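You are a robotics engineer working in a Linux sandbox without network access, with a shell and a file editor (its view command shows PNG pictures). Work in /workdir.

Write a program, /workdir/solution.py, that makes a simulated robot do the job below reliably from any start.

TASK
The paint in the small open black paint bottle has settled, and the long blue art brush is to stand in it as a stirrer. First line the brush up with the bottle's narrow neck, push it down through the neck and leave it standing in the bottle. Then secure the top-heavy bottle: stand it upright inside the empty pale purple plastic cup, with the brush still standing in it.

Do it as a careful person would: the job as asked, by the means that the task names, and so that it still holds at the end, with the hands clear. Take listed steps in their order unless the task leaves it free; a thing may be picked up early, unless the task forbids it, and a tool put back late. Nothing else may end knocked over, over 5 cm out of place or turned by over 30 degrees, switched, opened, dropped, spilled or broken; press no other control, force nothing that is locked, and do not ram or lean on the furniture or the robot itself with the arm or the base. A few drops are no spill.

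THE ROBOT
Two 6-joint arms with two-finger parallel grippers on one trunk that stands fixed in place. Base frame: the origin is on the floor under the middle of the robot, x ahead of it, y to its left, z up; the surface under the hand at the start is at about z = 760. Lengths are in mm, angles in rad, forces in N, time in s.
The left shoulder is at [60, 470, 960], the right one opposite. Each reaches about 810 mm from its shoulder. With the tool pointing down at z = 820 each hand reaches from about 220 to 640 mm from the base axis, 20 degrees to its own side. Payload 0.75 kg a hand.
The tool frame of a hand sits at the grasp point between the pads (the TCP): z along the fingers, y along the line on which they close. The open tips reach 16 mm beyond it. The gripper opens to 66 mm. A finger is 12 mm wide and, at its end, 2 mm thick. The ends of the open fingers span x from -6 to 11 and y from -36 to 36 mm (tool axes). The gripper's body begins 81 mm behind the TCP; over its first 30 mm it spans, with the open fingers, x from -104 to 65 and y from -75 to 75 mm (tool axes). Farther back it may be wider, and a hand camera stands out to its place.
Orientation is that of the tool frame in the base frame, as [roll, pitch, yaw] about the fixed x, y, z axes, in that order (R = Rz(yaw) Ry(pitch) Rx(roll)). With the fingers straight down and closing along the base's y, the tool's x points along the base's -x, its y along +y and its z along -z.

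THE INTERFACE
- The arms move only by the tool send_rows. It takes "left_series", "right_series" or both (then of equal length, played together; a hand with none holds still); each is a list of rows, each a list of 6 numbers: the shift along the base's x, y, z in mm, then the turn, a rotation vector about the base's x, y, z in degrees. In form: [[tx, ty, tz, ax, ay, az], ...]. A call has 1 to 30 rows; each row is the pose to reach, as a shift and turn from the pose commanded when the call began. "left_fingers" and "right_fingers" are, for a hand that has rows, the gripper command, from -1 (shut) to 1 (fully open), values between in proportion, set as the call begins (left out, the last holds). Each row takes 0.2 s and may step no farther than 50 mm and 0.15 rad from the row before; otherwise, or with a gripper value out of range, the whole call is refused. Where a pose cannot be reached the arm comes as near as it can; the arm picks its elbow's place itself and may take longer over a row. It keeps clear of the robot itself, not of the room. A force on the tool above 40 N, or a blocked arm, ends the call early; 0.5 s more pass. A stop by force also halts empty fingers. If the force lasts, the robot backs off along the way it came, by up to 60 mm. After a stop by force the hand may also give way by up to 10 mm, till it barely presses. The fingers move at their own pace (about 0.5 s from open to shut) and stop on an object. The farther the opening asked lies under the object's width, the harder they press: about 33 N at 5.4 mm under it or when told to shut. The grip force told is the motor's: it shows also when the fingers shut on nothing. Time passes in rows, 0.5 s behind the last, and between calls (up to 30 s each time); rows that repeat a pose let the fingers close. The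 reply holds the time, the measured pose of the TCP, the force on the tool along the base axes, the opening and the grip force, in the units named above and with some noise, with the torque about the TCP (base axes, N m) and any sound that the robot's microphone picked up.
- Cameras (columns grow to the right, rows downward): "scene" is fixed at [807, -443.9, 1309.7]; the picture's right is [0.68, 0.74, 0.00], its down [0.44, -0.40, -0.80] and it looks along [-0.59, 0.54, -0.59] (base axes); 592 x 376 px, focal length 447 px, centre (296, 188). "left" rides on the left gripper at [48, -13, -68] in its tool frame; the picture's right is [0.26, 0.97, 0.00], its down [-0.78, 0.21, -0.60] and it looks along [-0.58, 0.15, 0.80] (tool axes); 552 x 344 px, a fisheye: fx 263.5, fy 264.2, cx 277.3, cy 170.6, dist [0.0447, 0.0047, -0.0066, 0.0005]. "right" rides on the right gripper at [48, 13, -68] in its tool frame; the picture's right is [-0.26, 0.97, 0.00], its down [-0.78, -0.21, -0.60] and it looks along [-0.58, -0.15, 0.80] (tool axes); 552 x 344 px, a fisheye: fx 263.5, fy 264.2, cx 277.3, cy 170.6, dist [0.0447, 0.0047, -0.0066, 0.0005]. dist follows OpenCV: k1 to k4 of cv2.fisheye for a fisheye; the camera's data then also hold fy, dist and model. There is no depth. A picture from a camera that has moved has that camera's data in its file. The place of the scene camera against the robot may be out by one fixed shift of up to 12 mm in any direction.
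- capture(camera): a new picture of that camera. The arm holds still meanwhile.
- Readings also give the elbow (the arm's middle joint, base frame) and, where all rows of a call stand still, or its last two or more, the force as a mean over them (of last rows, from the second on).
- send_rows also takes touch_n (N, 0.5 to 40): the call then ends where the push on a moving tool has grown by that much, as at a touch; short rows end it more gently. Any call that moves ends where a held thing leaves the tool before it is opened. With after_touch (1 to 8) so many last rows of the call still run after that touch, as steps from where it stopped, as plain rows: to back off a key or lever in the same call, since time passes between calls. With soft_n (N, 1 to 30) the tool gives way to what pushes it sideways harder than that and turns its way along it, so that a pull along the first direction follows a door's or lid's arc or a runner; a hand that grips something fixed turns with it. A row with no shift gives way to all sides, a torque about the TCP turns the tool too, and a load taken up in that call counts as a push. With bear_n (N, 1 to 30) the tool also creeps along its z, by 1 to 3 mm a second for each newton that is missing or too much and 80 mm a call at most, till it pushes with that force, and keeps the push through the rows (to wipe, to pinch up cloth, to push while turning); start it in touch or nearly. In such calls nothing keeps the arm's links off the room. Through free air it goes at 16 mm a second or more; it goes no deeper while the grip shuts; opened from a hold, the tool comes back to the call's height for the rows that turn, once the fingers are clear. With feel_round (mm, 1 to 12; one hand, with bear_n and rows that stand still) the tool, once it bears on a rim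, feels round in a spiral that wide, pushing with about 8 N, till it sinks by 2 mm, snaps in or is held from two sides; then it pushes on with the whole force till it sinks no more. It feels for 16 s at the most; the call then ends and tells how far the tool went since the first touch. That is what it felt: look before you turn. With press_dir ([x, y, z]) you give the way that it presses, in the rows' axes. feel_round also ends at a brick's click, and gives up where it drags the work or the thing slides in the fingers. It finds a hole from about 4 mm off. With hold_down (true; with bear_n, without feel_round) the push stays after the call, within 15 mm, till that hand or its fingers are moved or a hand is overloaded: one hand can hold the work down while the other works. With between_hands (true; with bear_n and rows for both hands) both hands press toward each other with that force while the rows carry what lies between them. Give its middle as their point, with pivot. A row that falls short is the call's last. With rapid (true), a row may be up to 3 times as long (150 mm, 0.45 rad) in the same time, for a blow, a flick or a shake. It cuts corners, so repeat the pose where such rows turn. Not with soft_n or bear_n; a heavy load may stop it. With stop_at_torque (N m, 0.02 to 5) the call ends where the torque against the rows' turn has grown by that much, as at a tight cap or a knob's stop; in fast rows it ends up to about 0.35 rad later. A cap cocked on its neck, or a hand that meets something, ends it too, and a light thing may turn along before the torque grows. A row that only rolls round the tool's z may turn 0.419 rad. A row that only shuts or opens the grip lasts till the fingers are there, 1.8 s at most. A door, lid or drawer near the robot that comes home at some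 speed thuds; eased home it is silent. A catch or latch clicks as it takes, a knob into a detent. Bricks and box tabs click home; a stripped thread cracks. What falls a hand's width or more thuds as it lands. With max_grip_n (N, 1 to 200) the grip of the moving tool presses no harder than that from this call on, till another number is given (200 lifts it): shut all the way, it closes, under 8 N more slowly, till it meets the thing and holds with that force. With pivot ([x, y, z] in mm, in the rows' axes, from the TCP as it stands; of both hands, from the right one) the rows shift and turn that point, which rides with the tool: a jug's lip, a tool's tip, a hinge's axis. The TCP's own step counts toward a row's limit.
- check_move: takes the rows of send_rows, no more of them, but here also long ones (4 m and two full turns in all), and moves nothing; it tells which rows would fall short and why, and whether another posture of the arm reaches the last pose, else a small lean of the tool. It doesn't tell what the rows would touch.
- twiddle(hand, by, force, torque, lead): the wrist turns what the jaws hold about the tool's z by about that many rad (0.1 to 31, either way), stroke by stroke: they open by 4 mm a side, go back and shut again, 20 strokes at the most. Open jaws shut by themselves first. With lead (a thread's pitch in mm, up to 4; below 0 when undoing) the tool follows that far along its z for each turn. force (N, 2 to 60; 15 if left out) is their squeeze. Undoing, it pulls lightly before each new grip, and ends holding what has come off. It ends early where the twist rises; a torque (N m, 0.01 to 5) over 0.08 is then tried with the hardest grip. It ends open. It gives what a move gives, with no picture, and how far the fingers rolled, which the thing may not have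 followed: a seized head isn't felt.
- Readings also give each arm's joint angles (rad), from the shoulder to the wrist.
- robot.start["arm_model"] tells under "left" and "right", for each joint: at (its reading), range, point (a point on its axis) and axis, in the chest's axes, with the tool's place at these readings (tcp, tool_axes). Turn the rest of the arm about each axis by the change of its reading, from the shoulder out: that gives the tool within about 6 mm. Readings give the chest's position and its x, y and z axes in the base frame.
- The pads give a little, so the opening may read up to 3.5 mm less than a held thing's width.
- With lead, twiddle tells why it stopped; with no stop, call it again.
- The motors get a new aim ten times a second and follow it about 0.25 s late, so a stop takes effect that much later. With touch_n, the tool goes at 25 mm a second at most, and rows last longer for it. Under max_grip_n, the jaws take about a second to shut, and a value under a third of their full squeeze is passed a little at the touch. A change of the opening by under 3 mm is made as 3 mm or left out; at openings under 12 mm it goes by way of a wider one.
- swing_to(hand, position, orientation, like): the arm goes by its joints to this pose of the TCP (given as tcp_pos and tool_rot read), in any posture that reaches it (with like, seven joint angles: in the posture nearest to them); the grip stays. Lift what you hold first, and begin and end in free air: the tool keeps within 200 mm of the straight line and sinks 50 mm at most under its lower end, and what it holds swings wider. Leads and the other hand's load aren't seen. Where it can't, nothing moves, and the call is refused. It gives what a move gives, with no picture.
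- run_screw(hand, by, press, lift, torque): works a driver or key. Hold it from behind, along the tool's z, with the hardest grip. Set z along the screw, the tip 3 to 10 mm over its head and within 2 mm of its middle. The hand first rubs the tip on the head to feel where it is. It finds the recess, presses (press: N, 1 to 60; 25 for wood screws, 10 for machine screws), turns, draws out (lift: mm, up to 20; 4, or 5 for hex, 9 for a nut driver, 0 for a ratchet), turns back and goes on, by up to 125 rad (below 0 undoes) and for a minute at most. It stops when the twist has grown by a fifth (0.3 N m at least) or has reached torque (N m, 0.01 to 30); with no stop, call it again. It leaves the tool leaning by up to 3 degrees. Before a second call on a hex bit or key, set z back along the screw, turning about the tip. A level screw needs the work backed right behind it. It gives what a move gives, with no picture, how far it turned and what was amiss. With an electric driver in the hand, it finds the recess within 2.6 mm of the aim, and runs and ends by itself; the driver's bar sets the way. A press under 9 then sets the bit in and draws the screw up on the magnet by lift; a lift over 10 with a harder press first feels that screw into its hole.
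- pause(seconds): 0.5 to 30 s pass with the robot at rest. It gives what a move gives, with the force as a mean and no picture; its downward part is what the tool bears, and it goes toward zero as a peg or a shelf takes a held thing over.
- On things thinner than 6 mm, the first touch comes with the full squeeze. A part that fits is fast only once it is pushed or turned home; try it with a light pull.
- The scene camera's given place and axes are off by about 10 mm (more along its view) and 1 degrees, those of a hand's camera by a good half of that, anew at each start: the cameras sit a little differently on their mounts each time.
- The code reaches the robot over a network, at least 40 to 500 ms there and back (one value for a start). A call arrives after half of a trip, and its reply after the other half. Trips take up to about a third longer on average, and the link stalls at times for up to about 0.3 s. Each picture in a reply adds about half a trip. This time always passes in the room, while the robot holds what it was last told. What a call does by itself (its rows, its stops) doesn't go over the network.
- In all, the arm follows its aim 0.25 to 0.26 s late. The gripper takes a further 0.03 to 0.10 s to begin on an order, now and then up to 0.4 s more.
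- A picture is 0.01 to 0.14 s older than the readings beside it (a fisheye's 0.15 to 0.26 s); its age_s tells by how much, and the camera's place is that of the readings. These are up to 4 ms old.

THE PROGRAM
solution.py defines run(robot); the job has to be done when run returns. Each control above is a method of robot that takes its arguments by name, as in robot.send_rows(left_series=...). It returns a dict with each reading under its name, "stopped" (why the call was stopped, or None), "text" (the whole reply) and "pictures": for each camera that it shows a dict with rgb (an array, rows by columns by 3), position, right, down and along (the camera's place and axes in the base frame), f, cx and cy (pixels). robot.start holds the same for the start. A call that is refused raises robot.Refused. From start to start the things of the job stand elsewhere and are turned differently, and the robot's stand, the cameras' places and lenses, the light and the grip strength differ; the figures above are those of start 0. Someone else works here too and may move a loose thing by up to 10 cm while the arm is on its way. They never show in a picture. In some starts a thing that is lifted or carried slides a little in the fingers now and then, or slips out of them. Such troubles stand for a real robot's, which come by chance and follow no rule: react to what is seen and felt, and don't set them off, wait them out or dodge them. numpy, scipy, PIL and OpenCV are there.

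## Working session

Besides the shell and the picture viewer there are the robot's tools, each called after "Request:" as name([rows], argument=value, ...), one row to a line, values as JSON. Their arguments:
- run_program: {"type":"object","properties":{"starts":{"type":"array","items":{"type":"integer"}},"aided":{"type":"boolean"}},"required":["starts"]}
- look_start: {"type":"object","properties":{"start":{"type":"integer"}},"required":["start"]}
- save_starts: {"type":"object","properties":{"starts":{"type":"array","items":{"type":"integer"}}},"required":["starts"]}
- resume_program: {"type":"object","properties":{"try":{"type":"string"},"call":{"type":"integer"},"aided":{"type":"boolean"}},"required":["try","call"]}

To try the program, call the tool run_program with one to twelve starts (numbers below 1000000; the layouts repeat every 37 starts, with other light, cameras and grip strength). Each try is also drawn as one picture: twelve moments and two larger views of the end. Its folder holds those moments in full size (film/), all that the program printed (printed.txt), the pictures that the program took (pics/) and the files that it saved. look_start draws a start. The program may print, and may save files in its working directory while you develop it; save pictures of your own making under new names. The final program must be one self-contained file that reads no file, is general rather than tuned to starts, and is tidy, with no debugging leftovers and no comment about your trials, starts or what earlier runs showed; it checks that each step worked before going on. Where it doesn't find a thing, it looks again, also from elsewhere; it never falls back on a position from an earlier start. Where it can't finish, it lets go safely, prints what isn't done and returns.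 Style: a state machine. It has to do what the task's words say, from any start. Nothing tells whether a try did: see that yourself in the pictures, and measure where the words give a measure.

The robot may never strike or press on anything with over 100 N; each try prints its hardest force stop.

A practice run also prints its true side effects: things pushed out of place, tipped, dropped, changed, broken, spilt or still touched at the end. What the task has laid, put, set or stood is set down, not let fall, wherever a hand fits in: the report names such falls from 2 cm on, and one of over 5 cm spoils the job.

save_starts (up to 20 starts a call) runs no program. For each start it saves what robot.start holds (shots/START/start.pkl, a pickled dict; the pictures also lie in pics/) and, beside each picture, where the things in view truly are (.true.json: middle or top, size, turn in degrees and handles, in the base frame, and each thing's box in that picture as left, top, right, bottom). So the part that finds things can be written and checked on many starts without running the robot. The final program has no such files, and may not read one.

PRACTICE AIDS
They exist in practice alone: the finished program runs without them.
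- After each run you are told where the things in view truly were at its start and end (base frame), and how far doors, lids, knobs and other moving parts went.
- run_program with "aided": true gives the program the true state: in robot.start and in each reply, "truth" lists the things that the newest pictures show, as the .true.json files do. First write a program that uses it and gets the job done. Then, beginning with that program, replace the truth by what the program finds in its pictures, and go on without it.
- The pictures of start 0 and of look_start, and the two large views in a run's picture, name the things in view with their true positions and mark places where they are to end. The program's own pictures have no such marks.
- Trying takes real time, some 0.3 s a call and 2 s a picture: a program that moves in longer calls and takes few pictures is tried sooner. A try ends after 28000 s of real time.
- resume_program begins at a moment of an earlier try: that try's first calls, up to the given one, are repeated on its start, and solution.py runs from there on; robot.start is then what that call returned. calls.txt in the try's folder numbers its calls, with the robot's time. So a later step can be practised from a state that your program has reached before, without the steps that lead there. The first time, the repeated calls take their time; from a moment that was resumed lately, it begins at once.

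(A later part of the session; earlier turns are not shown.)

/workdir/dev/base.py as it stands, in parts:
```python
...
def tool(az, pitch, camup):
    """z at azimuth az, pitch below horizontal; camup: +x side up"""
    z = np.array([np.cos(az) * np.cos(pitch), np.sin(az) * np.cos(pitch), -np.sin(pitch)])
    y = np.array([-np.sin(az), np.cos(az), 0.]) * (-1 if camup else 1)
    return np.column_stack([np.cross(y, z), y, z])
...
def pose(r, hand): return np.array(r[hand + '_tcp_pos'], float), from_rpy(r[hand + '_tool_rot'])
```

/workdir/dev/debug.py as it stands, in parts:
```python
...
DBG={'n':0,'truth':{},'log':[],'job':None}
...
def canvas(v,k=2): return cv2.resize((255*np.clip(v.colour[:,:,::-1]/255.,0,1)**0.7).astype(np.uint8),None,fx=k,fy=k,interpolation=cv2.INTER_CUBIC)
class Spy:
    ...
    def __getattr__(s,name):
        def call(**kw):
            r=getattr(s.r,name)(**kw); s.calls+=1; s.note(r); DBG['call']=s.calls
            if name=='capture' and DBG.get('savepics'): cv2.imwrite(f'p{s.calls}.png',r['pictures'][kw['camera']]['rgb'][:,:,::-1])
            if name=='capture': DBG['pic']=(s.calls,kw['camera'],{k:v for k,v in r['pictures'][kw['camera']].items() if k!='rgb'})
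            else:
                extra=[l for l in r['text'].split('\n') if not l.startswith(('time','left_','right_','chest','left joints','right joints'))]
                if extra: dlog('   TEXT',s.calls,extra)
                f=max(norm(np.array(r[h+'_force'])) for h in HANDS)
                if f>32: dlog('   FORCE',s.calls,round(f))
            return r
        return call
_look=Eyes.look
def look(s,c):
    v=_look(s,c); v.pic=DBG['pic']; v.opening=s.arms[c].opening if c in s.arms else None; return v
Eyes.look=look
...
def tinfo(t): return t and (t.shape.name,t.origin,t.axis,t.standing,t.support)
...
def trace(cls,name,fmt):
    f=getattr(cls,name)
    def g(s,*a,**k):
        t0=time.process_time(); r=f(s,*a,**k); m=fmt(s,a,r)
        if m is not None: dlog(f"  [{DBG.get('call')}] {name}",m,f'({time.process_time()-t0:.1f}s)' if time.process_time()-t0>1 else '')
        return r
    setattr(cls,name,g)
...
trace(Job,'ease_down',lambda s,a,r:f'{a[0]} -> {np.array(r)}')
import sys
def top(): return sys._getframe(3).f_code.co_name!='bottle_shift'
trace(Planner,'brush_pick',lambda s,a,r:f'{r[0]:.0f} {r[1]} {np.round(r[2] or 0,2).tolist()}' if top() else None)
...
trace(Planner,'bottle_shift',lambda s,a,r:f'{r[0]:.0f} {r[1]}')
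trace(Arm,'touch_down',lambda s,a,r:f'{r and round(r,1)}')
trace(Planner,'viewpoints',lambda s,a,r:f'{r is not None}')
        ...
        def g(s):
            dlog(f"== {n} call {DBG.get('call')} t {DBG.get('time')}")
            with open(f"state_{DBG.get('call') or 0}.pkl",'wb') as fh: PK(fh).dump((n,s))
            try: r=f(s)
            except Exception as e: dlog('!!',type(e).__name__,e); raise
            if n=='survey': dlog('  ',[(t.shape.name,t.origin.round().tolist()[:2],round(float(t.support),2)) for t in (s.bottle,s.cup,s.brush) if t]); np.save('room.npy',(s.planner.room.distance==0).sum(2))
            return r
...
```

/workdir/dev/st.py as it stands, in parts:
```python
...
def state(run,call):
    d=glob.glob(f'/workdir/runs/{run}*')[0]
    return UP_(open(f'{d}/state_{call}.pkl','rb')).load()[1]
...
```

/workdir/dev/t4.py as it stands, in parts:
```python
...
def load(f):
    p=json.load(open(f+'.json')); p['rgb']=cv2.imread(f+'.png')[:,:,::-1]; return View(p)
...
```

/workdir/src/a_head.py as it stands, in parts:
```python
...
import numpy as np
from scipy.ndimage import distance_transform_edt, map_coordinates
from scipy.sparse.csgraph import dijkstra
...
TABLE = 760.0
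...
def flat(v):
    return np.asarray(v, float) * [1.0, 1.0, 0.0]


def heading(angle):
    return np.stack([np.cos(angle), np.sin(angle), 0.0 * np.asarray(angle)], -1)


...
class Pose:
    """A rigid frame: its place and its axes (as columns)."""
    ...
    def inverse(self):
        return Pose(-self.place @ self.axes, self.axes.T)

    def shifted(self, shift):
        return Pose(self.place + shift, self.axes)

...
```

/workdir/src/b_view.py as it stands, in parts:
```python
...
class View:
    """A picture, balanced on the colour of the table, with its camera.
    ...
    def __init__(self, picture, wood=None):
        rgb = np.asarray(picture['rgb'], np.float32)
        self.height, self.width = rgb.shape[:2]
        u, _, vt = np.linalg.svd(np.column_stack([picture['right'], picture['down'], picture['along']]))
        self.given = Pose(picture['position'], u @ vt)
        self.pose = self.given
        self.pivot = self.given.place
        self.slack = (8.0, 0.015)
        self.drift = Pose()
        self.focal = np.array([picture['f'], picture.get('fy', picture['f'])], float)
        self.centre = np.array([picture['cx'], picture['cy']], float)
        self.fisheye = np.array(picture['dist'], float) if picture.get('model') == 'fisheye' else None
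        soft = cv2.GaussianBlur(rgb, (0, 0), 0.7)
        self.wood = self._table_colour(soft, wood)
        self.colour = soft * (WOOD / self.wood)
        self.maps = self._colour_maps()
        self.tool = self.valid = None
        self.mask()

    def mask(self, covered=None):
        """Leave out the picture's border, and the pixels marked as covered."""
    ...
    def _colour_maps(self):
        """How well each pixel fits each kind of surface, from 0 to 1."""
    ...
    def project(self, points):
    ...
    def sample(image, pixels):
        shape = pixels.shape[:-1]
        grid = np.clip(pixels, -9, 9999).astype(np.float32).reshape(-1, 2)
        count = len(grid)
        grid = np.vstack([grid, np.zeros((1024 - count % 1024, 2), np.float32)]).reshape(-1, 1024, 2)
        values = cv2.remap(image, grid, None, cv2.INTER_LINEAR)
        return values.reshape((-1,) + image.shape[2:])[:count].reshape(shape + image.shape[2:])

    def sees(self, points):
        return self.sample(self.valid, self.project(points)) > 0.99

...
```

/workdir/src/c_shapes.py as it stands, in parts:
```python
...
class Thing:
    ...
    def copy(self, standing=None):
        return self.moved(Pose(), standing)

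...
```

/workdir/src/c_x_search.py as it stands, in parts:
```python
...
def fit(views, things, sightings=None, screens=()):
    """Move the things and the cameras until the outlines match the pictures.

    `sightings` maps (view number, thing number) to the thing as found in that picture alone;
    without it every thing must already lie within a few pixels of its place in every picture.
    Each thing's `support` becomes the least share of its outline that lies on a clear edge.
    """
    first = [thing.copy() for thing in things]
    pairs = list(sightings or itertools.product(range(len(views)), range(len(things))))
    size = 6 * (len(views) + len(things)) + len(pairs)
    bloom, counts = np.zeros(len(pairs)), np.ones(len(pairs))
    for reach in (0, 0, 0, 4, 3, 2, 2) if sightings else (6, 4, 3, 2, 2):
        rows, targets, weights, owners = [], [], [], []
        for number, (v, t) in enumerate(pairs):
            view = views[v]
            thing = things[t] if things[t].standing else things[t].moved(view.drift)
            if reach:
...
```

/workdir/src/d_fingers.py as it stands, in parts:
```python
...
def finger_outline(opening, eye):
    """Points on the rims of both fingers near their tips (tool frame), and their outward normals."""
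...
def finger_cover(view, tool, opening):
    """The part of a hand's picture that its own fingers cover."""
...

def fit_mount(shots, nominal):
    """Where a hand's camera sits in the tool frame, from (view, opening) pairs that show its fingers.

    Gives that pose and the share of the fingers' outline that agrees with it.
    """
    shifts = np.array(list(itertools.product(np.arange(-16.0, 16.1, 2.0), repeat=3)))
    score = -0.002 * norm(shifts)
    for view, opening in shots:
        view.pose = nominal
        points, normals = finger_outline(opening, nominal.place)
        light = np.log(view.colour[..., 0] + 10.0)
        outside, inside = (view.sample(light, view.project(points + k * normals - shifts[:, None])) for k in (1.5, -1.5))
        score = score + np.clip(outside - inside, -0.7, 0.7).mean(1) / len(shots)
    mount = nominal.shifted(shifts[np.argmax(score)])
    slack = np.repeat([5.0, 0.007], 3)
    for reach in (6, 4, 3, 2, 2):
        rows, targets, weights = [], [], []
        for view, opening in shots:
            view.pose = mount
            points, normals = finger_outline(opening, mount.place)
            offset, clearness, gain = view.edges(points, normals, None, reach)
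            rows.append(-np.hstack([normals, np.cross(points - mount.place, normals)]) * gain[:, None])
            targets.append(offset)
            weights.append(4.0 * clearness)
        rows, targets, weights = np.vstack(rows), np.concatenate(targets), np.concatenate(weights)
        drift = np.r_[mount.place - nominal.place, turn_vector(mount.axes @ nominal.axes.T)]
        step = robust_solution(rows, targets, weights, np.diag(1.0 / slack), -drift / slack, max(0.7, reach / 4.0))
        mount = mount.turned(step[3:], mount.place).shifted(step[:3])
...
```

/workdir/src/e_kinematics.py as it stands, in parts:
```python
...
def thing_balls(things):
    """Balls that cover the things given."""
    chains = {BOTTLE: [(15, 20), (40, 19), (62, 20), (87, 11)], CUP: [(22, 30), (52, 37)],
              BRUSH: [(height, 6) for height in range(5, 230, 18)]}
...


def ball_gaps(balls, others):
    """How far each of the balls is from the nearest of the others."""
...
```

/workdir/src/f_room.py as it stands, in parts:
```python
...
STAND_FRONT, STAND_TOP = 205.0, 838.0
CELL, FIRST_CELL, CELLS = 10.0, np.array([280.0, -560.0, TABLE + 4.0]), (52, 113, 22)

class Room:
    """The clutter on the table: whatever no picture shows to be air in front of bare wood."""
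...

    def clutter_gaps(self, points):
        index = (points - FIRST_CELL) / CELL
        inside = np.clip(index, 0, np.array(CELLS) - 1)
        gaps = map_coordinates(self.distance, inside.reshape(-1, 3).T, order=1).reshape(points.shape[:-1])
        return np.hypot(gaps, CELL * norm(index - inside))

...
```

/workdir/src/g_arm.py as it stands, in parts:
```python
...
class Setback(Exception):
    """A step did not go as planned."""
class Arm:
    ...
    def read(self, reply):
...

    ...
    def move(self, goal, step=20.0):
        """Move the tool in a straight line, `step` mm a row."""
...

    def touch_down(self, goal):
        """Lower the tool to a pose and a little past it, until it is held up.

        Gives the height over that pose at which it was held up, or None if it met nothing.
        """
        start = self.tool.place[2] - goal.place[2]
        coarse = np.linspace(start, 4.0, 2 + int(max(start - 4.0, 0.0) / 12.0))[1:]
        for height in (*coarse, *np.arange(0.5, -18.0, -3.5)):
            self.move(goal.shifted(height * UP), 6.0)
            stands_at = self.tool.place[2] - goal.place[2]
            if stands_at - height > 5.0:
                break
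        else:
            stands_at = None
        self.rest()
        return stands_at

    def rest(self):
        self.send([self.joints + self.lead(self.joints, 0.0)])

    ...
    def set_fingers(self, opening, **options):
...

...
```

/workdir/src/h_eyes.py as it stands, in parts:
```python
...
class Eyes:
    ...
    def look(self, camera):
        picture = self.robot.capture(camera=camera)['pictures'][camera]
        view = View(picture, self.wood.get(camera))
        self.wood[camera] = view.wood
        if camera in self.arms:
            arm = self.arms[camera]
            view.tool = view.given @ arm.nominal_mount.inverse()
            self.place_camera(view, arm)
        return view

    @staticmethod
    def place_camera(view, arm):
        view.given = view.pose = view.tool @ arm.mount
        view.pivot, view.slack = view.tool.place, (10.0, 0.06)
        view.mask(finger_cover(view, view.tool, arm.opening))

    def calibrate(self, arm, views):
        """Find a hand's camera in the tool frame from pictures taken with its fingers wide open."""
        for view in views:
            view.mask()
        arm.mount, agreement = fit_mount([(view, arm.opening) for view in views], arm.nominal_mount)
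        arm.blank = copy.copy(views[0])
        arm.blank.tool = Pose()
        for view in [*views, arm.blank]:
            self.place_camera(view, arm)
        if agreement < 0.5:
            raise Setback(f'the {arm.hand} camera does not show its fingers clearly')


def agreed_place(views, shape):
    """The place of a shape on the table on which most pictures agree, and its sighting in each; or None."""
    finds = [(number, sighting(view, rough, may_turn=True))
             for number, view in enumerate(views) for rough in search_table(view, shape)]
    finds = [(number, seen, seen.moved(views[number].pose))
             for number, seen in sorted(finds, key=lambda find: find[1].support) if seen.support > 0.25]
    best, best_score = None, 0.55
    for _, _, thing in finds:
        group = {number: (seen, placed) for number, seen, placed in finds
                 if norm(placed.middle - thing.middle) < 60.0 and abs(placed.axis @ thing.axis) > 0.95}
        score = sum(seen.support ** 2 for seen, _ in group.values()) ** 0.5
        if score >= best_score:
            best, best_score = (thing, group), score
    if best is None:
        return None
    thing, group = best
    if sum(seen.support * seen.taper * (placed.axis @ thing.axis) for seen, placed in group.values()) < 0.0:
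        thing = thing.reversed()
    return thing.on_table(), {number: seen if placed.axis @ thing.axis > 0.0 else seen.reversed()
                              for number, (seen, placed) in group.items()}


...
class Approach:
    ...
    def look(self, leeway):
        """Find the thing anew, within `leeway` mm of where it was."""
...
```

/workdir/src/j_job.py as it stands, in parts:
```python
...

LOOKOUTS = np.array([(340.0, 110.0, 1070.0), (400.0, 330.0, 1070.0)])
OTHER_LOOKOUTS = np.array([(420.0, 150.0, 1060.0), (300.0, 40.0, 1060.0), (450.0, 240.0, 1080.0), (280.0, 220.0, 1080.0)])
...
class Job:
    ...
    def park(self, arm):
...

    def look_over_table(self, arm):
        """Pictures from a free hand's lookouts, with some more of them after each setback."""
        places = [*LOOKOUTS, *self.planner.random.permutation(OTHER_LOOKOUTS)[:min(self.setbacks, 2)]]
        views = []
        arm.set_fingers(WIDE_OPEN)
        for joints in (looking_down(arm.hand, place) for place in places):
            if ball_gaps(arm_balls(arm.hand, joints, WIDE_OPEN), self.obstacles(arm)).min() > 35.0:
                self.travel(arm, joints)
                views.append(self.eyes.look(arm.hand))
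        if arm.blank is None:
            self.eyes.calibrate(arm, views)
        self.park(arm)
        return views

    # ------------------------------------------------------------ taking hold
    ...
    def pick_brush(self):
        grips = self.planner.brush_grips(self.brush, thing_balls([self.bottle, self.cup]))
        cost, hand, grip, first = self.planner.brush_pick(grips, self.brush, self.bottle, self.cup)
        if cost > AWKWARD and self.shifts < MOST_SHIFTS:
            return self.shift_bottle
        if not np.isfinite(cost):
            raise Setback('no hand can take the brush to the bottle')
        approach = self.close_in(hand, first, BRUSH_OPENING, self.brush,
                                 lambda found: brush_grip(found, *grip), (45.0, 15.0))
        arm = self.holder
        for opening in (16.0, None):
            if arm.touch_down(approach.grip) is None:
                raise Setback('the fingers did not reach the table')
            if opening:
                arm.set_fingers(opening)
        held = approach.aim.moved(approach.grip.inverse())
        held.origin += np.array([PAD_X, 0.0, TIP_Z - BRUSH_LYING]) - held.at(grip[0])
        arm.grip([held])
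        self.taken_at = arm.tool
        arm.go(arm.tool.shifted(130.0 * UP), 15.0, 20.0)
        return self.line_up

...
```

View /workdir/dev/g.png

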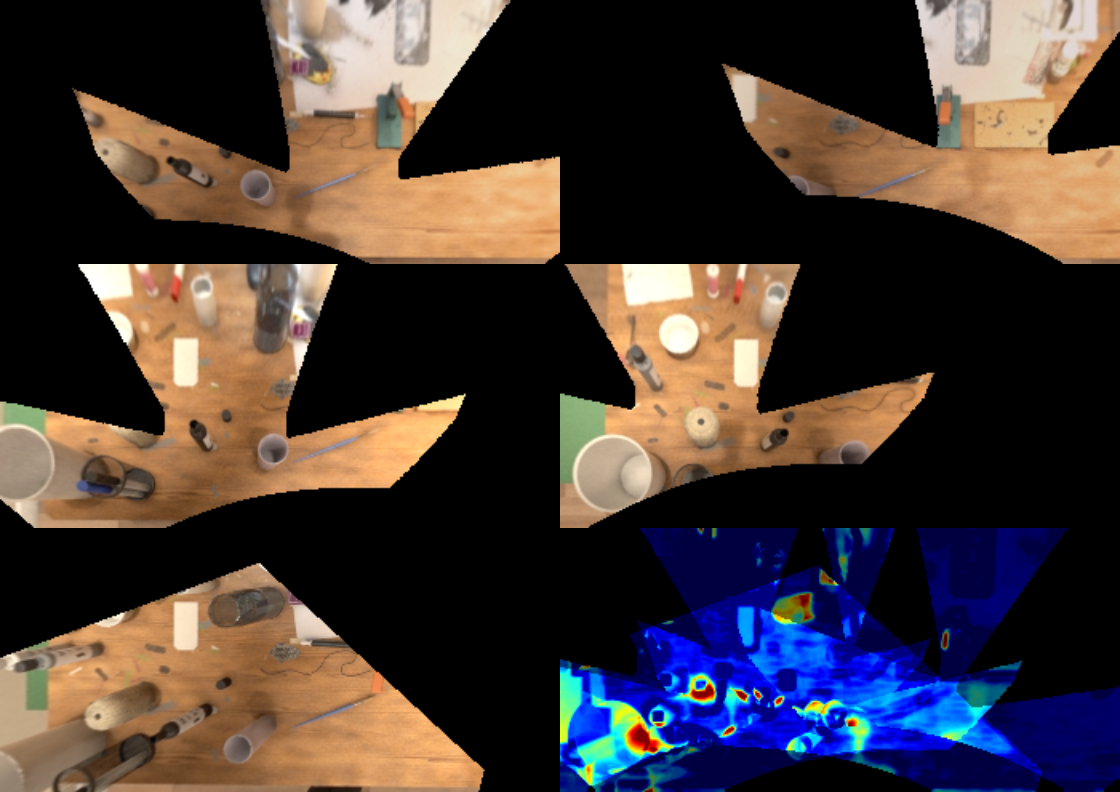

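```bash
cd /workdir && python - <<'E'
s=open('src/b_view.py').read()
s=s.replace("        self.tool = self.valid = None\n","        self.tool = self.opening = self.valid = None\n")
s=s.replace('''    @staticmethod
    def _table_colour''','''    def fill_from(self, other):
        """Fill in what is masked from another picture that was taken in the same pose."""
        gaps = other.valid > self.valid
        self.valid[gaps], self.colour[gaps] = 1.0, other.colour[gaps] * other.wood / self.wood
        self.maps = self._colour_maps()

    @staticmethod
    def _table_colour''')
open('src/b_view.py','w').write(s)

s=open('src/h_eyes.py').read()
s=s.replace("            view.tool = view.given @ arm.nominal_mount.inverse()\n","            view.tool, view.opening = view.given @ arm.nominal_mount.inverse(), arm.opening\n")
s=s.replace("view.mask(finger_cover(view, view.tool, arm.opening))","view.mask(finger_cover(view, view.tool, view.opening))")
a=s.index("    def calibrate(");b=s.index("def agreed_place")
s=s[:a]+'''    def look_past_fingers(self, arm):
        """A hand's picture with its fingers wide open, and one that shows what they hide."""
        arm.set_fingers(0.0)
        shut = self.look(arm.hand)
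        arm.set_fingers(WIDE_OPEN)
        return self.look(arm.hand), shut

    def calibrate(self, arm, pairs):
        """Find a hand's camera in the tool frame from the open fingers in pairs of pictures."""
        for wide, _ in pairs:
            wide.mask()
        arm.mount, agreement = fit_mount([wide for wide, _ in pairs], arm.nominal_mount)
        if agreement < 0.5:
            raise Setback(f'the {arm.hand} camera does not show its fingers clearly')
        arm.blank = copy.copy(pairs[0][0])
        arm.blank.tool = Pose()
        for view in (arm.blank, *itertools.chain(*pairs)):
            self.place_camera(view, arm)


'''+s[b:]
open('src/h_eyes.py','w').write(s)

s=open('src/d_fingers.py').read()
s=s.replace('''def fit_mount(shots, nominal):
    """Where a hand's camera sits in the tool frame, from (view, opening) pairs that show its fingers.''','''def fit_mount(views, nominal):
    """Where a hand's camera sits in the tool frame, from pictures that show its open fingers.''')
s=s.replace("for view, opening in shots:","for view in views:").replace("finger_outline(opening, nominal.place)","finger_outline(view.opening, nominal.place)").replace("finger_outline(opening, mount.place)","finger_outline(view.opening, mount.place)").replace("len(shots)","len(views)")
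open('src/d_fingers.py','w').write(s)

s=open('src/j_job.py').read()
s=s.replace('''        views = []
        arm.set_fingers(WIDE_OPEN)
        for joints in''','''        pairs = []
        for joints in''')
s=s.replace('''                views.append(self.eyes.look(arm.hand))
        if arm.blank is None:
            self.eyes.calibrate(arm, views)
        self.park(arm)
        return views
''','''                pairs.append(self.eyes.look_past_fingers(arm))
        self.park(arm)
        if arm.blank is None:
            self.eyes.calibrate(arm, pairs)
        for wide, shut in pairs:
            wide.fill_from(shut)
        return [wide for wide, _ in pairs]
''')
s=s.replace("LOOKOUTS = np.array([(340.0, 110.0, 1070.0), (400.0, 330.0, 1070.0)])","LOOKOUTS = np.array([(340.0, 110.0, 1070.0), (330.0, 330.0, 1070.0)])")
s=s.replace('''        for opening in (16.0, None):
            if arm.touch_down(approach.grip) is None:
                raise Setback('the fingers did not reach the table')
            if opening:
                arm.set_fingers(opening)
''','''        arm.touch_down(approach.grip)
        arm.set_fingers(16.0)
        if arm.press_down(approach.grip) is None:
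            raise Setback('the fingers did not reach the table')
''')
open('src/j_job.py','w').write(s)

s=open('src/g_arm.py').read()
a=s.index("    def touch_down(");b=s.index("    def rest(")
s=s[:a]+'''    def press_down(self, goal):
        """Lower the tool to a pose and a little past it, until it is held up and presses lightly.

        Gives the height over that pose at which it was held up, or None if it met nothing.
        """
        start = self.tool.place[2] - goal.place[2]
        coarse = np.linspace(start, 4.0, 2 + int(max(start - 4.0, 0.0) / 12.0))[1:]
        for height in (*coarse, *np.arange(0.5, -18.0, -3.5)):
            self.move(goal.shifted(height * UP), 6.0)
            stands_at = self.tool.place[2] - goal.place[2]
            if stands_at - height > 5.0:
                return stands_at
        return None

    def touch_down(self, goal):
        """As `press_down`, but the tool then comes to rest without pressing."""
        stands_at = self.press_down(goal)
        self.rest()
        return stands_at

'''+s[b:]
open('src/g_arm.py','w').write(s)

s=open('dev/debug.py').read()
s=s.replace("v.pic=DBG['pic']; v.opening=s.arms[c].opening if c in s.arms else None; return v","v.pic=DBG['pic']; return v")
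s=s.replace("trace(Arm,'touch_down'","trace(Arm,'press_down'")
s=s.replace("            return r\n        g.__name__","            return None if os.path.exists('/workdir/dev/survey_only') else r\n        g.__name__").replace("import sys\n","import sys, os\n")
s+='''_Room=Room.__init__
def _room(s,views,things):
    things=list(things)
    if views: pickle.dump(([dict(colour=v.colour.astype(np.float16),valid=v.valid>0,pose=(v.pose.place,v.pose.axes),focal=v.focal,centre=v.centre,fisheye=v.fisheye) for v in views],[tinfo(t) for t in things],DBG['truth']),open('roomviews.pkl','wb'))
    _Room(s,views,things)
Room.__init__=_room
'''
open('dev/debug.py','w').write(s)
E
touch dev/survey_only; ./mk d; python - <<'E'
exec(open('/workdir/dev/lib.py').read())
import collections
for s in range(37):
    T=truth(s); p=shot(s)['pictures']['scene']['position']; print(s,np.round(p),T.get('ball of twine',{}).get('centre'),end=' | ')
print(); print(json.dumps(T['pen pot'] if 'pen pot' in T else list(T.values())[0]))
E
```

```text
1894 solution.py
0 [ 807. -444. 1310.] [480.0, 350.0, 795.0] | 1 [ 937. -568. 1744.] [480.0, 350.0, 795.0] | 2 [ 742. -309. 1529.] [530.0, 400.0, 795.0] | 3 [  25.  403. 1557.] [480.0, 350.0, 795.0] | 4 [-208.  421. 1389.] [480.0, 450.0, 795.0] | 5 [ 950. -175. 1311.] None | 6 [ 445. -656. 1313.] [480.0, 450.0, 795.0] | 7 [ 642.  384. 1418.] [480.0, 350.0, 795.0] | 8 [ 756. -422. 1442.] [480.0, 350.0, 795.0] | 9 [  11.  444. 1521.] [480.0, 350.0, 795.0] | 10 [ 824.  688. 1598.] [480.0, 300.0, 795.0] | 11 [ 387. -664. 1287.] [480.0, 350.0, 795.0] | 12 [ 749.  383. 1316.] [480.0, 450.0, 795.0] | 13 [ -13.  305. 1455.] [480.0, 350.0, 795.0] | 14 [-102.  477. 1384.] [480.0, 350.0, 795.0] | 15 [ 718. -355. 1470.] [480.0, 300.0, 795.0] | 16 [ 717. -322. 1513.] [480.0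, 300.0, 795.0] | 17 [ 781.  541. 1282.] [480.0, 450.0, 795.0] | 18 [ 926.  184. 1276.] [480.0, 350.0, 795.0] | 19 [ 564. -536. 1357.] [480.0, 350.0, 795.0] | 20 [ 238. -597. 1389.] [480.0, 250.0, 795.0] | 21 [-153. -407. 1358.] None | 22 [ 766.  620. 1735.] [530.0, 400.0, 795.0] | 23 [ 249. -616. 1400.] [480.0, 350.0, 795.0] | 24 [ 798. -343. 1434.] [480.0, 350.0, 795.0] | 25 [ 759. -579. 1748.] [480.0, 300.0, 795.0] | 26 [ 310. -667. 1382.] [480.0, 300.0, 795.0] | 27 [ 658. -381. 1378.] [480.0, 350.0, 795.0] | 28 [ 234. -893. 1461.] [480.0, 350.0, 795.0] | 29 [ 677.  380. 1376.] [480.0, 450.0, 795.0] | 30 [ 782. -410. 1443.] [530.0, 250.0, 795.0] | 31 [1026.  491. 1475.] [530.0, 250.0, 795.0] | 32 [ 700. -311. 1441.] [530.0, 400.0, 795.0] | 33 [ 638.  728. 1586.] [580.0, 350.0, 795.0] | 34 [ -57.  391. 1374.] [480.0, 450.0, 795.0] | 35 [ 970.   82. 1840.] [480.0, 300.0, 795.0] | 36 [ 914. -249. 1346.] [530.0, 400.0, 795.0] | 
{"name": "pen pot", "centre": [400.0, 410.0, 809.0], "size": [80.0, 80.0, 98.0], "yaw": 90.0, "tilt": 0, "foot_top_z": [760.0, 858.0], "box": [462, 141, 518, 203]}
```

Request:
run_program(starts=[0,14,20,21,30,10], aided=true)

```text
start 0: the program ran to its end; ended at 36 s after 31 calls; force stops 0; side effects: none; picture: runs/022_start0/film.png
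truly, at the start (base frame, mm): art brush middle [449.0, -134.0, 765.0], turned -69.0 degrees; paint black top [450.0, 191.0, 764.0], turned 84.0 degrees; black paint bottle middle [450.0, 191.0, 808.0], turned 84.0 degrees; lilac cup top [413.0, 37.0, 764.0], turned -160.0 degrees; marker pen cap middle [342.0, 338.0, 877.0], turned 90.0 degrees; marker pen cap middle [327.0, 352.0, 877.0], turned 90.0 degrees; plastic cup middle [413.0, 37.0, 797.0], turned -160.0 degrees; black lacing cord middle [560.0, -105.0, 761.0]; marker pen middle [342.0, 338.0, 827.0], turned 90.0 degrees; marker pen middle [327.0, 352.0, 827.0], turned 90.0 degrees; punch lever middle [593.0, -270.0, 826.0], turned to -0.0 degrees (shut 0.0, open 24.0); awl middle [618.0, -142.0, 767.0], turned -93.0 degrees; pen pot middle [350.0, 360.0, 809.0], turned 90.0 degrees; mask cut-out middle [595.0, -5.0, 761.0], turned -180.0 degrees; ball of twine middle [480.0, 350.0, 795.0], turned 90.0 degrees; lever punch middle [602.0, -270.0, 782.0], turned 90.0 degrees
truly, at the end (base frame, mm): art brush middle [449.0, -134.0, 765.0], turned -69.0 degrees; paint black top [450.0, 191.0, 764.0], turned 84.0 degrees; black paint bottle middle [450.0, 191.0, 808.0], turned 84.0 degrees; lilac cup top [413.0, 37.0, 764.0], turned -160.0 degrees; marker pen cap middle [327.0, 352.0, 877.0], turned 90.0 degrees; marker pen cap middle [342.0, 338.0, 877.0], turned 90.0 degrees; marker pen middle [327.0, 352.0, 827.0], turned 90.0 degrees; marker pen middle [342.0, 338.0, 827.0], turned 90.0 degrees; slop tub middle [370.0, 500.0, 817.0], turned 90.0 degrees; pen pot middle [350.0, 360.0, 809.0], turned 90.0 degrees; ball of twine middle [480.0, 350.0, 795.0], turned 90.0 degrees; lid middle [600.0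, 470.0, 852.0], turned 90.0 degrees; lid middle [600.0, 540.0, 852.0], turned 90.0 degrees; grey paint bottle middle [600.0, 470.0, 808.0], turned 90.0 degrees; punch lever middle [593.0, -270.0, 826.0], turned to -0.0 degrees (shut 0.0, open 24.0); white paint bottle middle [600.0, 540.0, 808.0], turned 90.0 degrees
truly, parts that move: punch lever turns from 0 (shut) to 24 (open) degrees: -0 at the start, -0 to -0 on the way, -0 at the end
Not done: the brush does not stand in the bottle, and the bottle is not in the cup.

start 14: the program ran to its end; ended at 39 s after 31 calls; force stops 0; side effects: none; picture: runs/022_start14/film.png
truly, at the start (base frame, mm): art brush middle [483.0, -10.0, 765.0], turned -70.0 degrees; paint black top [374.0, 120.0, 764.0], turned -172.0 degrees; black paint bottle middle [374.0, 120.0, 808.0], turned -172.0 degrees; lilac cup top [374.0, 18.0, 764.0], turned 102.0 degrees; marker pen cap middle [342.0, 338.0, 877.0], turned 90.0 degrees; marker pen cap middle [327.0, 352.0, 877.0], turned 90.0 degrees; plastic cup middle [374.0, 18.0, 797.0], turned 102.0 degrees; marker pen middle [342.0, 338.0, 827.0], turned 90.0 degrees; marker pen middle [327.0, 352.0, 827.0], turned 90.0 degrees; pen pot middle [350.0, 360.0, 809.0], turned 90.0 degrees; ball of twine middle [480.0, 350.0, 795.0], turned 90.0 degrees; black lacing cord middle [560.0, -105.0, 761.0]; slop tub middle [370.0, 500.0, 817.0], turned 90.0 degrees; mask cut-out middle [595.0, -5.0, 761.0], turned -180.0 degrees; lid middle [520.0, 140.0, 768.0], turned 90.0 degrees; awl middle [618.0, -142.0, 767.0], turned -93.0 degrees
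truly, at the end (base frame, mm): art brush middle [483.0, -10.0, 765.0], turned -70.0 degrees; paint black top [374.0, 120.0, 764.0], turned -172.0 degrees; black paint bottle middle [374.0, 120.0, 808.0], turned -172.0 degrees; lilac cup top [374.0, 18.0, 764.0], turned 102.0 degrees; marker pen cap middle [327.0, 352.0, 877.0], turned 90.0 degrees; marker pen cap middle [342.0, 338.0, 877.0], turned 90.0 degrees; marker pen middle [327.0, 352.0, 827.0], turned 90.0 degrees; marker pen middle [342.0, 338.0, 827.0], turned 90.0 degrees; slop tub middle [370.0, 500.0, 817.0], turned 90.0 degrees; pen pot middle [350.0, 360.0, 809.0], turned 90.0 degrees; ball of twine middle [480.0, 350.0, 795.0], turned 90.0 degrees; lid middle [600.0, 470.0, 852.0], turned 90.0 degrees; lid middle [600.0, 540.0, 852.0], turned 90.0 degrees; grey paint bottle middle [600.0, 470.0, 808.0], turned 90.0 degrees; punch lever middle [593.0, -270.0, 826.0], turned to -0.0 degrees (shut 0.0, open 24.0); white paint bottle middle [600.0, 540.0, 808.0], turned 90.0 degrees
truly, parts that move: punch lever turns from 0 (shut) to 24 (open) degrees: -0 at the start, -0 to -0 on the way, -0 at the end
Not done: the brush does not stand in the bottle, and the bottle is not in the cup.

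start 20: the program ran to its end; ended at 39 s after 31 calls; force stops 0; side effects: none; picture: runs/022_start20/film.png
truly, at the start (base frame, mm): art brush middle [394.0, -180.0, 765.0], turned -29.0 degrees; paint black top [477.0, 85.0, 764.0], turned -102.0 degrees; black paint bottle middle [477.0, 85.0, 808.0], turned -102.0 degrees; lilac cup top [433.0, -28.0, 764.0], turned 18.0 degrees; marker pen cap middle [342.0, 238.0, 877.0], turned 90.0 degrees; marker pen cap middle [327.0, 252.0, 877.0], turned 90.0 degrees; marker pen middle [342.0, 238.0, 827.0], turned 90.0 degrees; marker pen middle [327.0, 252.0, 827.0], turned 90.0 degrees; pen pot middle [350.0, 260.0, 809.0], turned 90.0 degrees; ball of twine middle [480.0, 250.0, 795.0], turned 90.0 degrees; plastic cup middle [433.0, -28.0, 797.0], turned 18.0 degrees; lid middle [520.0, 40.0, 768.0], turned 90.0 degrees; slop tub middle [370.0, 400.0, 817.0], turned 90.0 degrees; lid middle [600.0, 370.0, 852.0], turned 90.0 degrees; grey paint bottle middle [600.0, 370.0, 808.0], turned 90.0 degrees; blank tag middle [660.0, 145.0, 761.0], turned 90.0 degrees
truly, at the end (base frame, mm): art brush middle [394.0, -180.0, 765.0], turned -29.0 degrees; paint black top [477.0, 85.0, 764.0], turned -102.0 degrees; black paint bottle middle [477.0, 85.0, 808.0], turned -102.0 degrees; lilac cup top [433.0, -28.0, 764.0], turned 18.0 degrees; marker pen cap middle [327.0, 252.0, 877.0], turned 90.0 degrees; marker pen cap middle [342.0, 238.0, 877.0], turned 90.0 degrees; slop tub middle [370.0, 400.0, 817.0], turned 90.0 degrees; marker pen middle [327.0, 252.0, 827.0], turned 90.0 degrees; marker pen middle [342.0, 238.0, 827.0], turned 90.0 degrees; pen pot middle [350.0, 260.0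, 809.0], turned 90.0 degrees; lid middle [600.0, 440.0, 852.0], turned 90.0 degrees; lid middle [600.0, 370.0, 852.0], turned 90.0 degrees; ball of twine middle [480.0, 250.0, 795.0], turned 90.0 degrees; punch lever middle [593.0, -370.0, 826.0], turned to -0.0 degrees (shut 0.0, open 24.0); white paint bottle middle [600.0, 440.0, 808.0], turned 90.0 degrees; grey paint bottle middle [600.0, 370.0, 808.0], turned 90.0 degrees
truly, parts that move: punch lever turns from 0 (shut) to 24 (open) degrees: -0 at the start, -0 to -0 on the way, -0 at the end
Not done: the brush does not stand in the bottle, and the bottle is not in the cup.

start 21: the program ran to its end; ended at 34 s after 31 calls; force stops 0; side effects: none; picture: runs/022_start21/film.png
truly, at the start (base frame, mm): art brush middle [421.0, 3.0, 765.0], turned -94.0 degrees; paint black top [486.0, -72.0, 764.0], turned -151.0 degrees; black paint bottle middle [486.0, -72.0, 808.0], turned -151.0 degrees; lilac cup top [300.0, 73.0, 764.0], turned -47.0 degrees; plastic cup middle [300.0, 73.0, 797.0], turned -47.0 degrees; marker pen cap middle [342.0, 338.0, 877.0], turned 90.0 degrees; punch lever middle [593.0, -270.0, 826.0], turned to -0.0 degrees (shut 0.0, open 24.0); marker pen cap middle [327.0, 352.0, 877.0], turned 90.0 degrees; lid middle [520.0, 140.0, 768.0], turned 90.0 degrees; marker pen middle [342.0, 338.0, 827.0], turned 90.0 degrees; black lacing cord middle [560.0, -105.0, 761.0]; marker pen middle [327.0, 352.0, 827.0], turned 90.0 degrees; lever punch middle [602.0, -270.0, 782.0], turned 90.0 degrees; pen pot middle [350.0, 360.0, 809.0], turned 90.0 degrees; awl middle [618.0, -142.0, 767.0], turned -93.0 degrees; mask cut-out middle [595.0, -5.0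, 761.0], turned -180.0 degrees
truly, at the end (base frame, mm): art brush middle [421.0, 3.0, 765.0], turned -94.0 degrees; paint black top [486.0, -72.0, 764.0], turned -151.0 degrees; black paint bottle middle [486.0, -72.0, 808.0], turned -151.0 degrees; lilac cup top [300.0, 73.0, 764.0], turned -47.0 degrees; marker pen cap middle [327.0, 352.0, 877.0], turned 90.0 degrees; marker pen cap middle [342.0, 338.0, 877.0], turned 90.0 degrees; marker pen middle [327.0, 352.0, 827.0], turned 90.0 degrees; marker pen middle [342.0, 338.0, 827.0], turned 90.0 degrees; slop tub middle [370.0, 500.0, 817.0], turned 90.0 degrees; pen pot middle [350.0, 360.0, 809.0], turned 90.0 degrees; ball of twine middle [480.0, 350.0, 795.0], turned 90.0 degrees; lid middle [600.0, 470.0, 852.0], turned 90.0 degrees; lid middle [600.0, 540.0, 852.0], turned 90.0 degrees; grey paint bottle middle [600.0, 470.0, 808.0], turned 90.0 degrees; punch lever middle [593.0, -270.0, 826.0], turned to -0.0 degrees (shut 0.0, open 24.0); white paint bottle middle [600.0, 540.0, 808.0], turned 90.0 degrees
truly, parts that move: punch lever turns from 0 (shut) to 24 (open) degrees: -0 at the start, -0 to -0 on the way, -0 at the end
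Not done: the brush does not stand in the bottle, and the bottle is not in the cup.

start 30: the program ran to its end; ended at 34 s after 31 calls; force stops 0; side effects: none; picture: runs/022_start30/film.png
truly, at the start (base frame, mm): art brush middle [460.0, -212.0, 765.0], turned -32.0 degrees; paint black top [448.0, 68.0, 764.0], turned 106.0 degrees; black paint bottle middle [448.0, 68.0, 808.0], turned 106.0 degrees; lilac cup top [402.0, -13.0, 764.0], turned -139.0 degrees; marker pen cap middle [392.0, 238.0, 877.0], turned 90.0 degrees; marker pen cap middle [377.0, 252.0, 877.0], turned 90.0 degrees; plastic cup middle [402.0, -13.0, 797.0], turned -139.0 degrees; marker pen middle [392.0, 238.0, 827.0], turned 90.0 degrees; marker pen middle [377.0, 252.0, 827.0], turned 90.0 degrees; pen pot middle [400.0, 260.0, 809.0], turned 90.0 degrees; black lacing cord middle [610.0, -205.0, 761.0]; punch lever middle [643.0, -370.0, 826.0], turned to -0.0 degrees (shut 0.0, open 24.0); mask cut-out middle [645.0, -105.0, 761.0], turned -180.0 degrees; awl middle [668.0, -242.0, 767.0], turned -93.0 degrees; lid middle [570.0, 40.0, 768.0], turned 90.0 degrees; ball of twine middle [530.0, 250.0, 795.0], turned 90.0 degrees
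truly, at the end (base frame, mm): art brush middle [460.0, -212.0, 765.0], turned -32.0 degrees; paint black top [448.0, 68.0, 764.0], turned 106.0 degrees; black paint bottle middle [448.0, 68.0, 808.0], turned 106.0 degrees; lilac cup top [402.0, -13.0, 764.0], turned -139.0 degrees; marker pen cap middle [377.0, 252.0, 877.0], turned 90.0 degrees; marker pen cap middle [392.0, 238.0, 877.0], turned 90.0 degrees; slop tub middle [420.0, 400.0, 817.0], turned 90.0 degrees; marker pen middle [377.0, 252.0, 827.0], turned 90.0 degrees; marker pen middle [392.0, 238.0, 827.0], turned 90.0 degrees; pen pot middle [400.0, 260.0, 809.0], turned 90.0 degrees; ball of twine middle [530.0, 250.0, 795.0], turned 90.0 degrees; lid middle [650.0, 440.0, 852.0], turned 90.0 degrees; lid middle [650.0, 370.0, 852.0], turned 90.0 degrees
truly, parts that move: punch lever turns from 0 (shut) to 24 (open) degrees: -0 at the start, -0 to -0 on the way, -0 at the end
Not done: the brush does not stand in the bottle, and the bottle is not in the cup.

start 10: the program ran to its end; ended at 44 s after 31 calls; force stops 0; side effects: none; picture: runs/022_start10/film.png
truly, at the start (base frame, mm): art brush middle [421.0, -187.0, 765.0], turned -170.0 degrees; paint black top [441.0, 55.0, 764.0], turned -139.0 degrees; black paint bottle middle [441.0, 55.0, 808.0], turned -139.0 degrees; lilac cup top [416.0, -98.0, 764.0], turned -78.0 degrees; marker pen cap middle [342.0, 288.0, 877.0], turned 90.0 degrees; marker pen cap middle [327.0, 302.0, 877.0], turned 90.0 degrees; marker pen middle [342.0, 288.0, 827.0], turned 90.0 degrees; plastic cup middle [416.0, -98.0, 797.0], turned -78.0 degrees; marker pen middle [327.0, 302.0, 827.0], turned 90.0 degrees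; pen pot middle [350.0, 310.0, 809.0], turned 90.0 degrees; ball of twine middle [480.0, 300.0, 795.0], turned 90.0 degrees; lid middle [520.0, 90.0, 768.0], turned 90.0 degrees; black lacing cord middle [560.0, -155.0, 761.0]; punch lever middle [593.0, -320.0, 826.0], turned to -0.0 degrees (shut 0.0, open 24.0); awl middle [618.0, -192.0, 767.0], turned -93.0 degrees; slop tub middle [370.0, 450.0, 817.0], turned 90.0 degrees
truly, at the end (base frame, mm): art brush middle [421.0, -187.0, 765.0], turned -170.0 degrees; paint black top [441.0, 55.0, 764.0], turned -139.0 degrees; black paint bottle middle [441.0, 55.0, 808.0], turned -139.0 degrees; lilac cup top [416.0, -98.0, 764.0], turned -78.0 degrees; marker pen cap middle [327.0, 302.0, 877.0], turned 90.0 degrees; marker pen cap middle [342.0, 288.0, 877.0], turned 90.0 degrees; slop tub middle [370.0, 450.0, 817.0], turned 90.0 degrees; marker pen middle [327.0, 302.0, 827.0], turned 90.0 degrees; marker pen middle [342.0, 288.0, 827.0], turned 90.0 degrees; pen pot middle [350.0, 310.0, 809.0], turned 90.0 degrees; ball of twine middle [480.0, 300.0, 795.0], turned 90.0 degrees; lid middle [600.0, 420.0, 852.0], turned 90.0 degrees; lid middle [600.0, 490.0, 852.0], turned 90.0 degrees; punch lever middle [593.0, -320.0, 826.0], turned to -0.0 degrees (shut 0.0, open 24.0); grey paint bottle middle [600.0, 420.0, 808.0], turned 90.0 degrees; white paint bottle middle [600.0, 490.0, 808.0], turned 90.0 degrees
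truly, parts that move: punch lever turns from 0 (shut) to 24 (open) degrees: -0 at the start, -0 to -0 on the way, -0 at the end
Not done: the brush does not stand in the bottle, and the bottle is not in the cup.
```

```bash
cd /workdir && rm dev/survey_only; grep -h "bottle'" runs/022*/debug.txt; python - <<'E'
s=open('src/f_room.py').read()
a=s.index('CELL, FIRST_CELL');b=s.index('    def clutter_gaps')
s=s[:a]+'''CELL, FIRST_CELL, CELLS = 10.0, np.array([270.0, -560.0, TABLE + 4.0]), (53, 113, 22)
PATCH, FIRST_PATCH, PATCHES = 5.0, np.array([240.0, -800.0, TABLE]), (180, 320, 1)


def level_patches(views):
    """A map of the table that is 1 where the pictures all show the same, as they do of something flat."""
    points = FIRST_PATCH + PATCH * np.moveaxis(np.indices(PATCHES), 0, -1)[:, :, 0]
    least, most, count, near = -9.0, 9.0, 0, np.ones((5, 5))
    for view in views:
        seen = view.sees(points)[..., None]
        shade = np.log(view.sample(cv2.blur(view.colour, (3, 3)), view.project(points)) + 15.0)
        least = np.maximum(least, np.where(seen, cv2.erode(shade, near), -9.0))
        most = np.minimum(most, np.where(seen, cv2.dilate(shade, near), 9.0))
        count += seen[..., 0]
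    return (((least - most).max(-1) < 0.35) & (count >= 3)).astype(np.float32)


class Room:
    """The clutter on the table: whatever the pictures do not show to be air over bare wood or over something flat."""

    def __init__(self, views, things):
        cells = FIRST_CELL + CELL * np.moveaxis(np.indices(CELLS), 0, -1)
        covered, clear, votes = np.zeros(CELLS, bool), np.zeros(CELLS, bool), np.zeros(CELLS)
        level = level_patches(views)
        for view in views:
            busy = cv2.dilate((cv2.blur(view.maps['foreign'], (7, 7)) > 0.4).astype(np.float32), np.ones((7, 7)))
            seen, hit = view.sees(cells), view.sample(busy, view.project(cells)) > 0.5
            covered |= seen & hit
            clear |= seen & ~hit
            eye = view.pose.place
            behind = eye + (cells - eye) * (eye[2] - TABLE) / (eye[2] - cells[..., 2:])
            votes += seen * (2.0 * view.sample(level, (behind - FIRST_PATCH)[..., 1::-1] / PATCH) - 1.0)
        on_table = np.logical_or.accumulate(maximum_filter(clear[..., 0], (1, 25)), 0)
        solid = np.logical_and.accumulate(covered & ~clear & on_table[..., None], 2)
        solid[..., 15:] = False
        solid[ball_gaps(np.insert(cells[..., 0, :], 3, 0.0, -1), thing_balls(things)) < 30.0] = False
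        self.bare = CELL * distance_transform_edt(~solid[..., 0] & np.logical_or.accumulate(clear[..., 0], 0))
        heights = np.maximum((solid * (votes < 1.5) * np.arange(CELLS[2])).max(2), solid[..., 1])
        heights = np.maximum(heights, maximum_filter(heights * (heights > 5), 3))
        solid = (np.arange(CELLS[2]) <= heights[..., None]) & (heights > 0)[..., None]
        solid[-1, :, 0] = True
        self.distance = CELL * distance_transform_edt(~solid)

'''+s[b:]
open('src/f_room.py','w').write(s)
s=open('src/a_head.py').read()
s=s.replace("import distance_transform_edt, map_coordinates","import distance_transform_edt, map_coordinates, maximum_filter")
open('src/a_head.py','w').write(s)
E
cat >> dev/st.py <<'E'
def roomviews(run):
    d=glob.glob(f'/workdir/runs/{run}*')[0]; V,T,tr=pickle.load(open(d+'/roomviews.pkl','rb')); views=[]
    for r in V:
        v=View.__new__(View); v.colour=r['colour'].astype(np.float32); v.valid=r['valid'].astype(np.float32); v.pose=Pose(*r['pose']); v.focal,v.centre,v.fisheye=r['focal'],r['centre'],r['fisheye']; v.maps=v._colour_maps(); views.append(v)
    return views,[mkthing(t) for t in T],tr
def roomim(room,things,tr,k=6):
    h=(room.distance==0).sum(2)
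    im=cv2.applyColorMap(np.clip(h*17,0,255).astype(np.uint8),cv2.COLORMAP_JET); im[h==0]=255; im[(room.bare==0)&(h==0)]=200
    im=cv2.resize(im,None,fx=k,fy=k,interpolation=cv2.INTER_NEAREST)[::-1,::-1].copy()
    def px(p): q=((np.array(p[:2])-FIRST_CELL[:2])/CELL+.5)*k; return im.shape[1]-int(q[1]),im.shape[0]-int(q[0])
    for b in thing_balls(things): cv2.circle(im,px(b),int(b[3]/CELL*k),(0,128,0),1)
    short=[]
    for n,t in tr.items():
        top=t['foot_top_z'][1]-760 if 'foot_top_z' in t else 0
        if top>12 and n not in('black paint bottle','plastic cup'):
            cv2.circle(im,px(t['centre']),int(min(t['size'][:2])/2/CELL*k),(0,0,0),1); cv2.putText(im,f'{top:.0f}',px(t['centre']),0,.4,(255,0,255),1)
            r=min(t['size'][:2])/2*.8; pts=np.array([[*t['centre'][:2],top+760]])+r*heading(np.arange(8)*.785)
            if t['centre'][0]<700 and abs(t['centre'][1])<520: short.append((n[:9],int(room.clutter_gaps(pts).max())))
    print([s for s in short if s[1]>5]); return im
E
cat > dev/t24.py <<'E'
exec(open('/workdir/dev/st.py').read())
ims=[]
for d in sorted(glob.glob(f'/workdir/runs/{sys.argv[1]}*')):
    views,things,tr=roomviews(d.split('/')[-1]); t0=time.time(); room=Room(views,things); print(d[-11:],round(time.time()-t0,1),end=' ')
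    ims.append(roomim(room,things,tr))
tile(ims,2)
E
python dev/t24.py 022
```

```text
   [('bottle', [449.0, 184.0], 0.9), ('cup', [410.0, 32.0], 0.9), ('brush', [485.0, -239.0], 0.71)]
   [('bottle', [435.0, 52.0], 0.86), ('cup', [411.0, -100.0], 0.85), ('brush', [308.0, -206.0], 0.75)]
   [('bottle', [373.0, 119.0], 0.83), ('cup', [373.0, 17.0], 0.9), ('brush', [523.0, -114.0], 0.71)]
   [('bottle', [478.0, 80.0], 0.88), ('cup', [433.0, -29.0], 0.95), ('brush', [488.0, -235.0], 0.8)]
   [('bottle', [484.0, -75.0], 0.83), ('cup', [298.0, 66.0], 0.94), ('brush', [413.0, -110.0], 0.71)]
   [('bottle', [450.0, 62.0], 0.76), ('cup', [404.0, -17.0], 0.86), ('brush', [553.0, -272.0], 0.75)]
/022_start0 0.2 [('pen pot', 11), ('ball of t', 27)]
022_start10 0.2 [('pen pot', 11), ('lever pun', 19)]
022_start14 0.2 [('pen pot', 13), ('ball of t', 10), ('lever pun', 15)]
022_start20 0.1 []
022_start21 0.1 [('pen pot', 11)]
022_start30 0.1 [('pen pot', 11), ('ball of t', 9)]
```

View /workdir/dev/g.png

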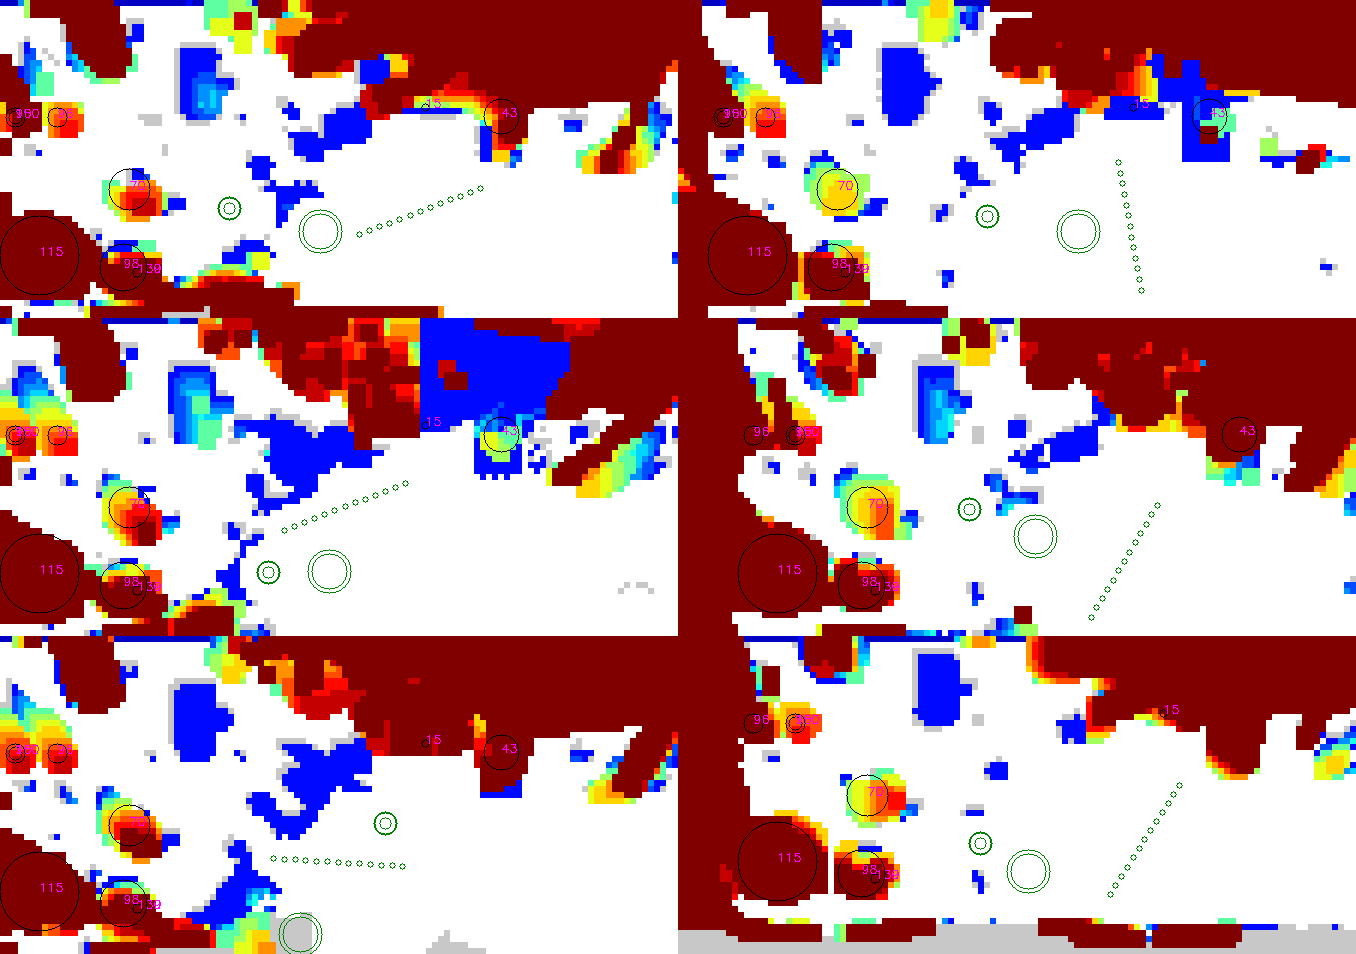

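```bash
cd /workdir && cat > dev/t25.py <<'E'
exec(open('/workdir/dev/st.py').read())
views,things,tr=roomviews(sys.argv[1]); ims=[]
for v in views:
    im=canvas(v,1); busy=cv2.dilate((cv2.blur(v.maps['foreign'],(7,7))>0.4).astype(np.uint8),np.ones((7,7)))
    im[v.valid<.5]//=3
    cv2.drawContours(im,cv2.findContours(busy,cv2.RETR_LIST,cv2.CHAIN_APPROX_NONE)[0],-1,(0,255,0),1)
    dots(im,v.project(np.c_[np.full(60,270.),np.linspace(-560,560,60),np.full(60,760.)]),(0,0,255),1); ims.append(im)
ims.append((np.repeat(cv2.resize(level_patches(views),None,fx=1.8,fy=1.8)[::-1,::-1,None],3,2)*255).astype(np.uint8))
tile(ims,2)
E
python dev/t25.py 022_start0
```

```text
(no output)
```

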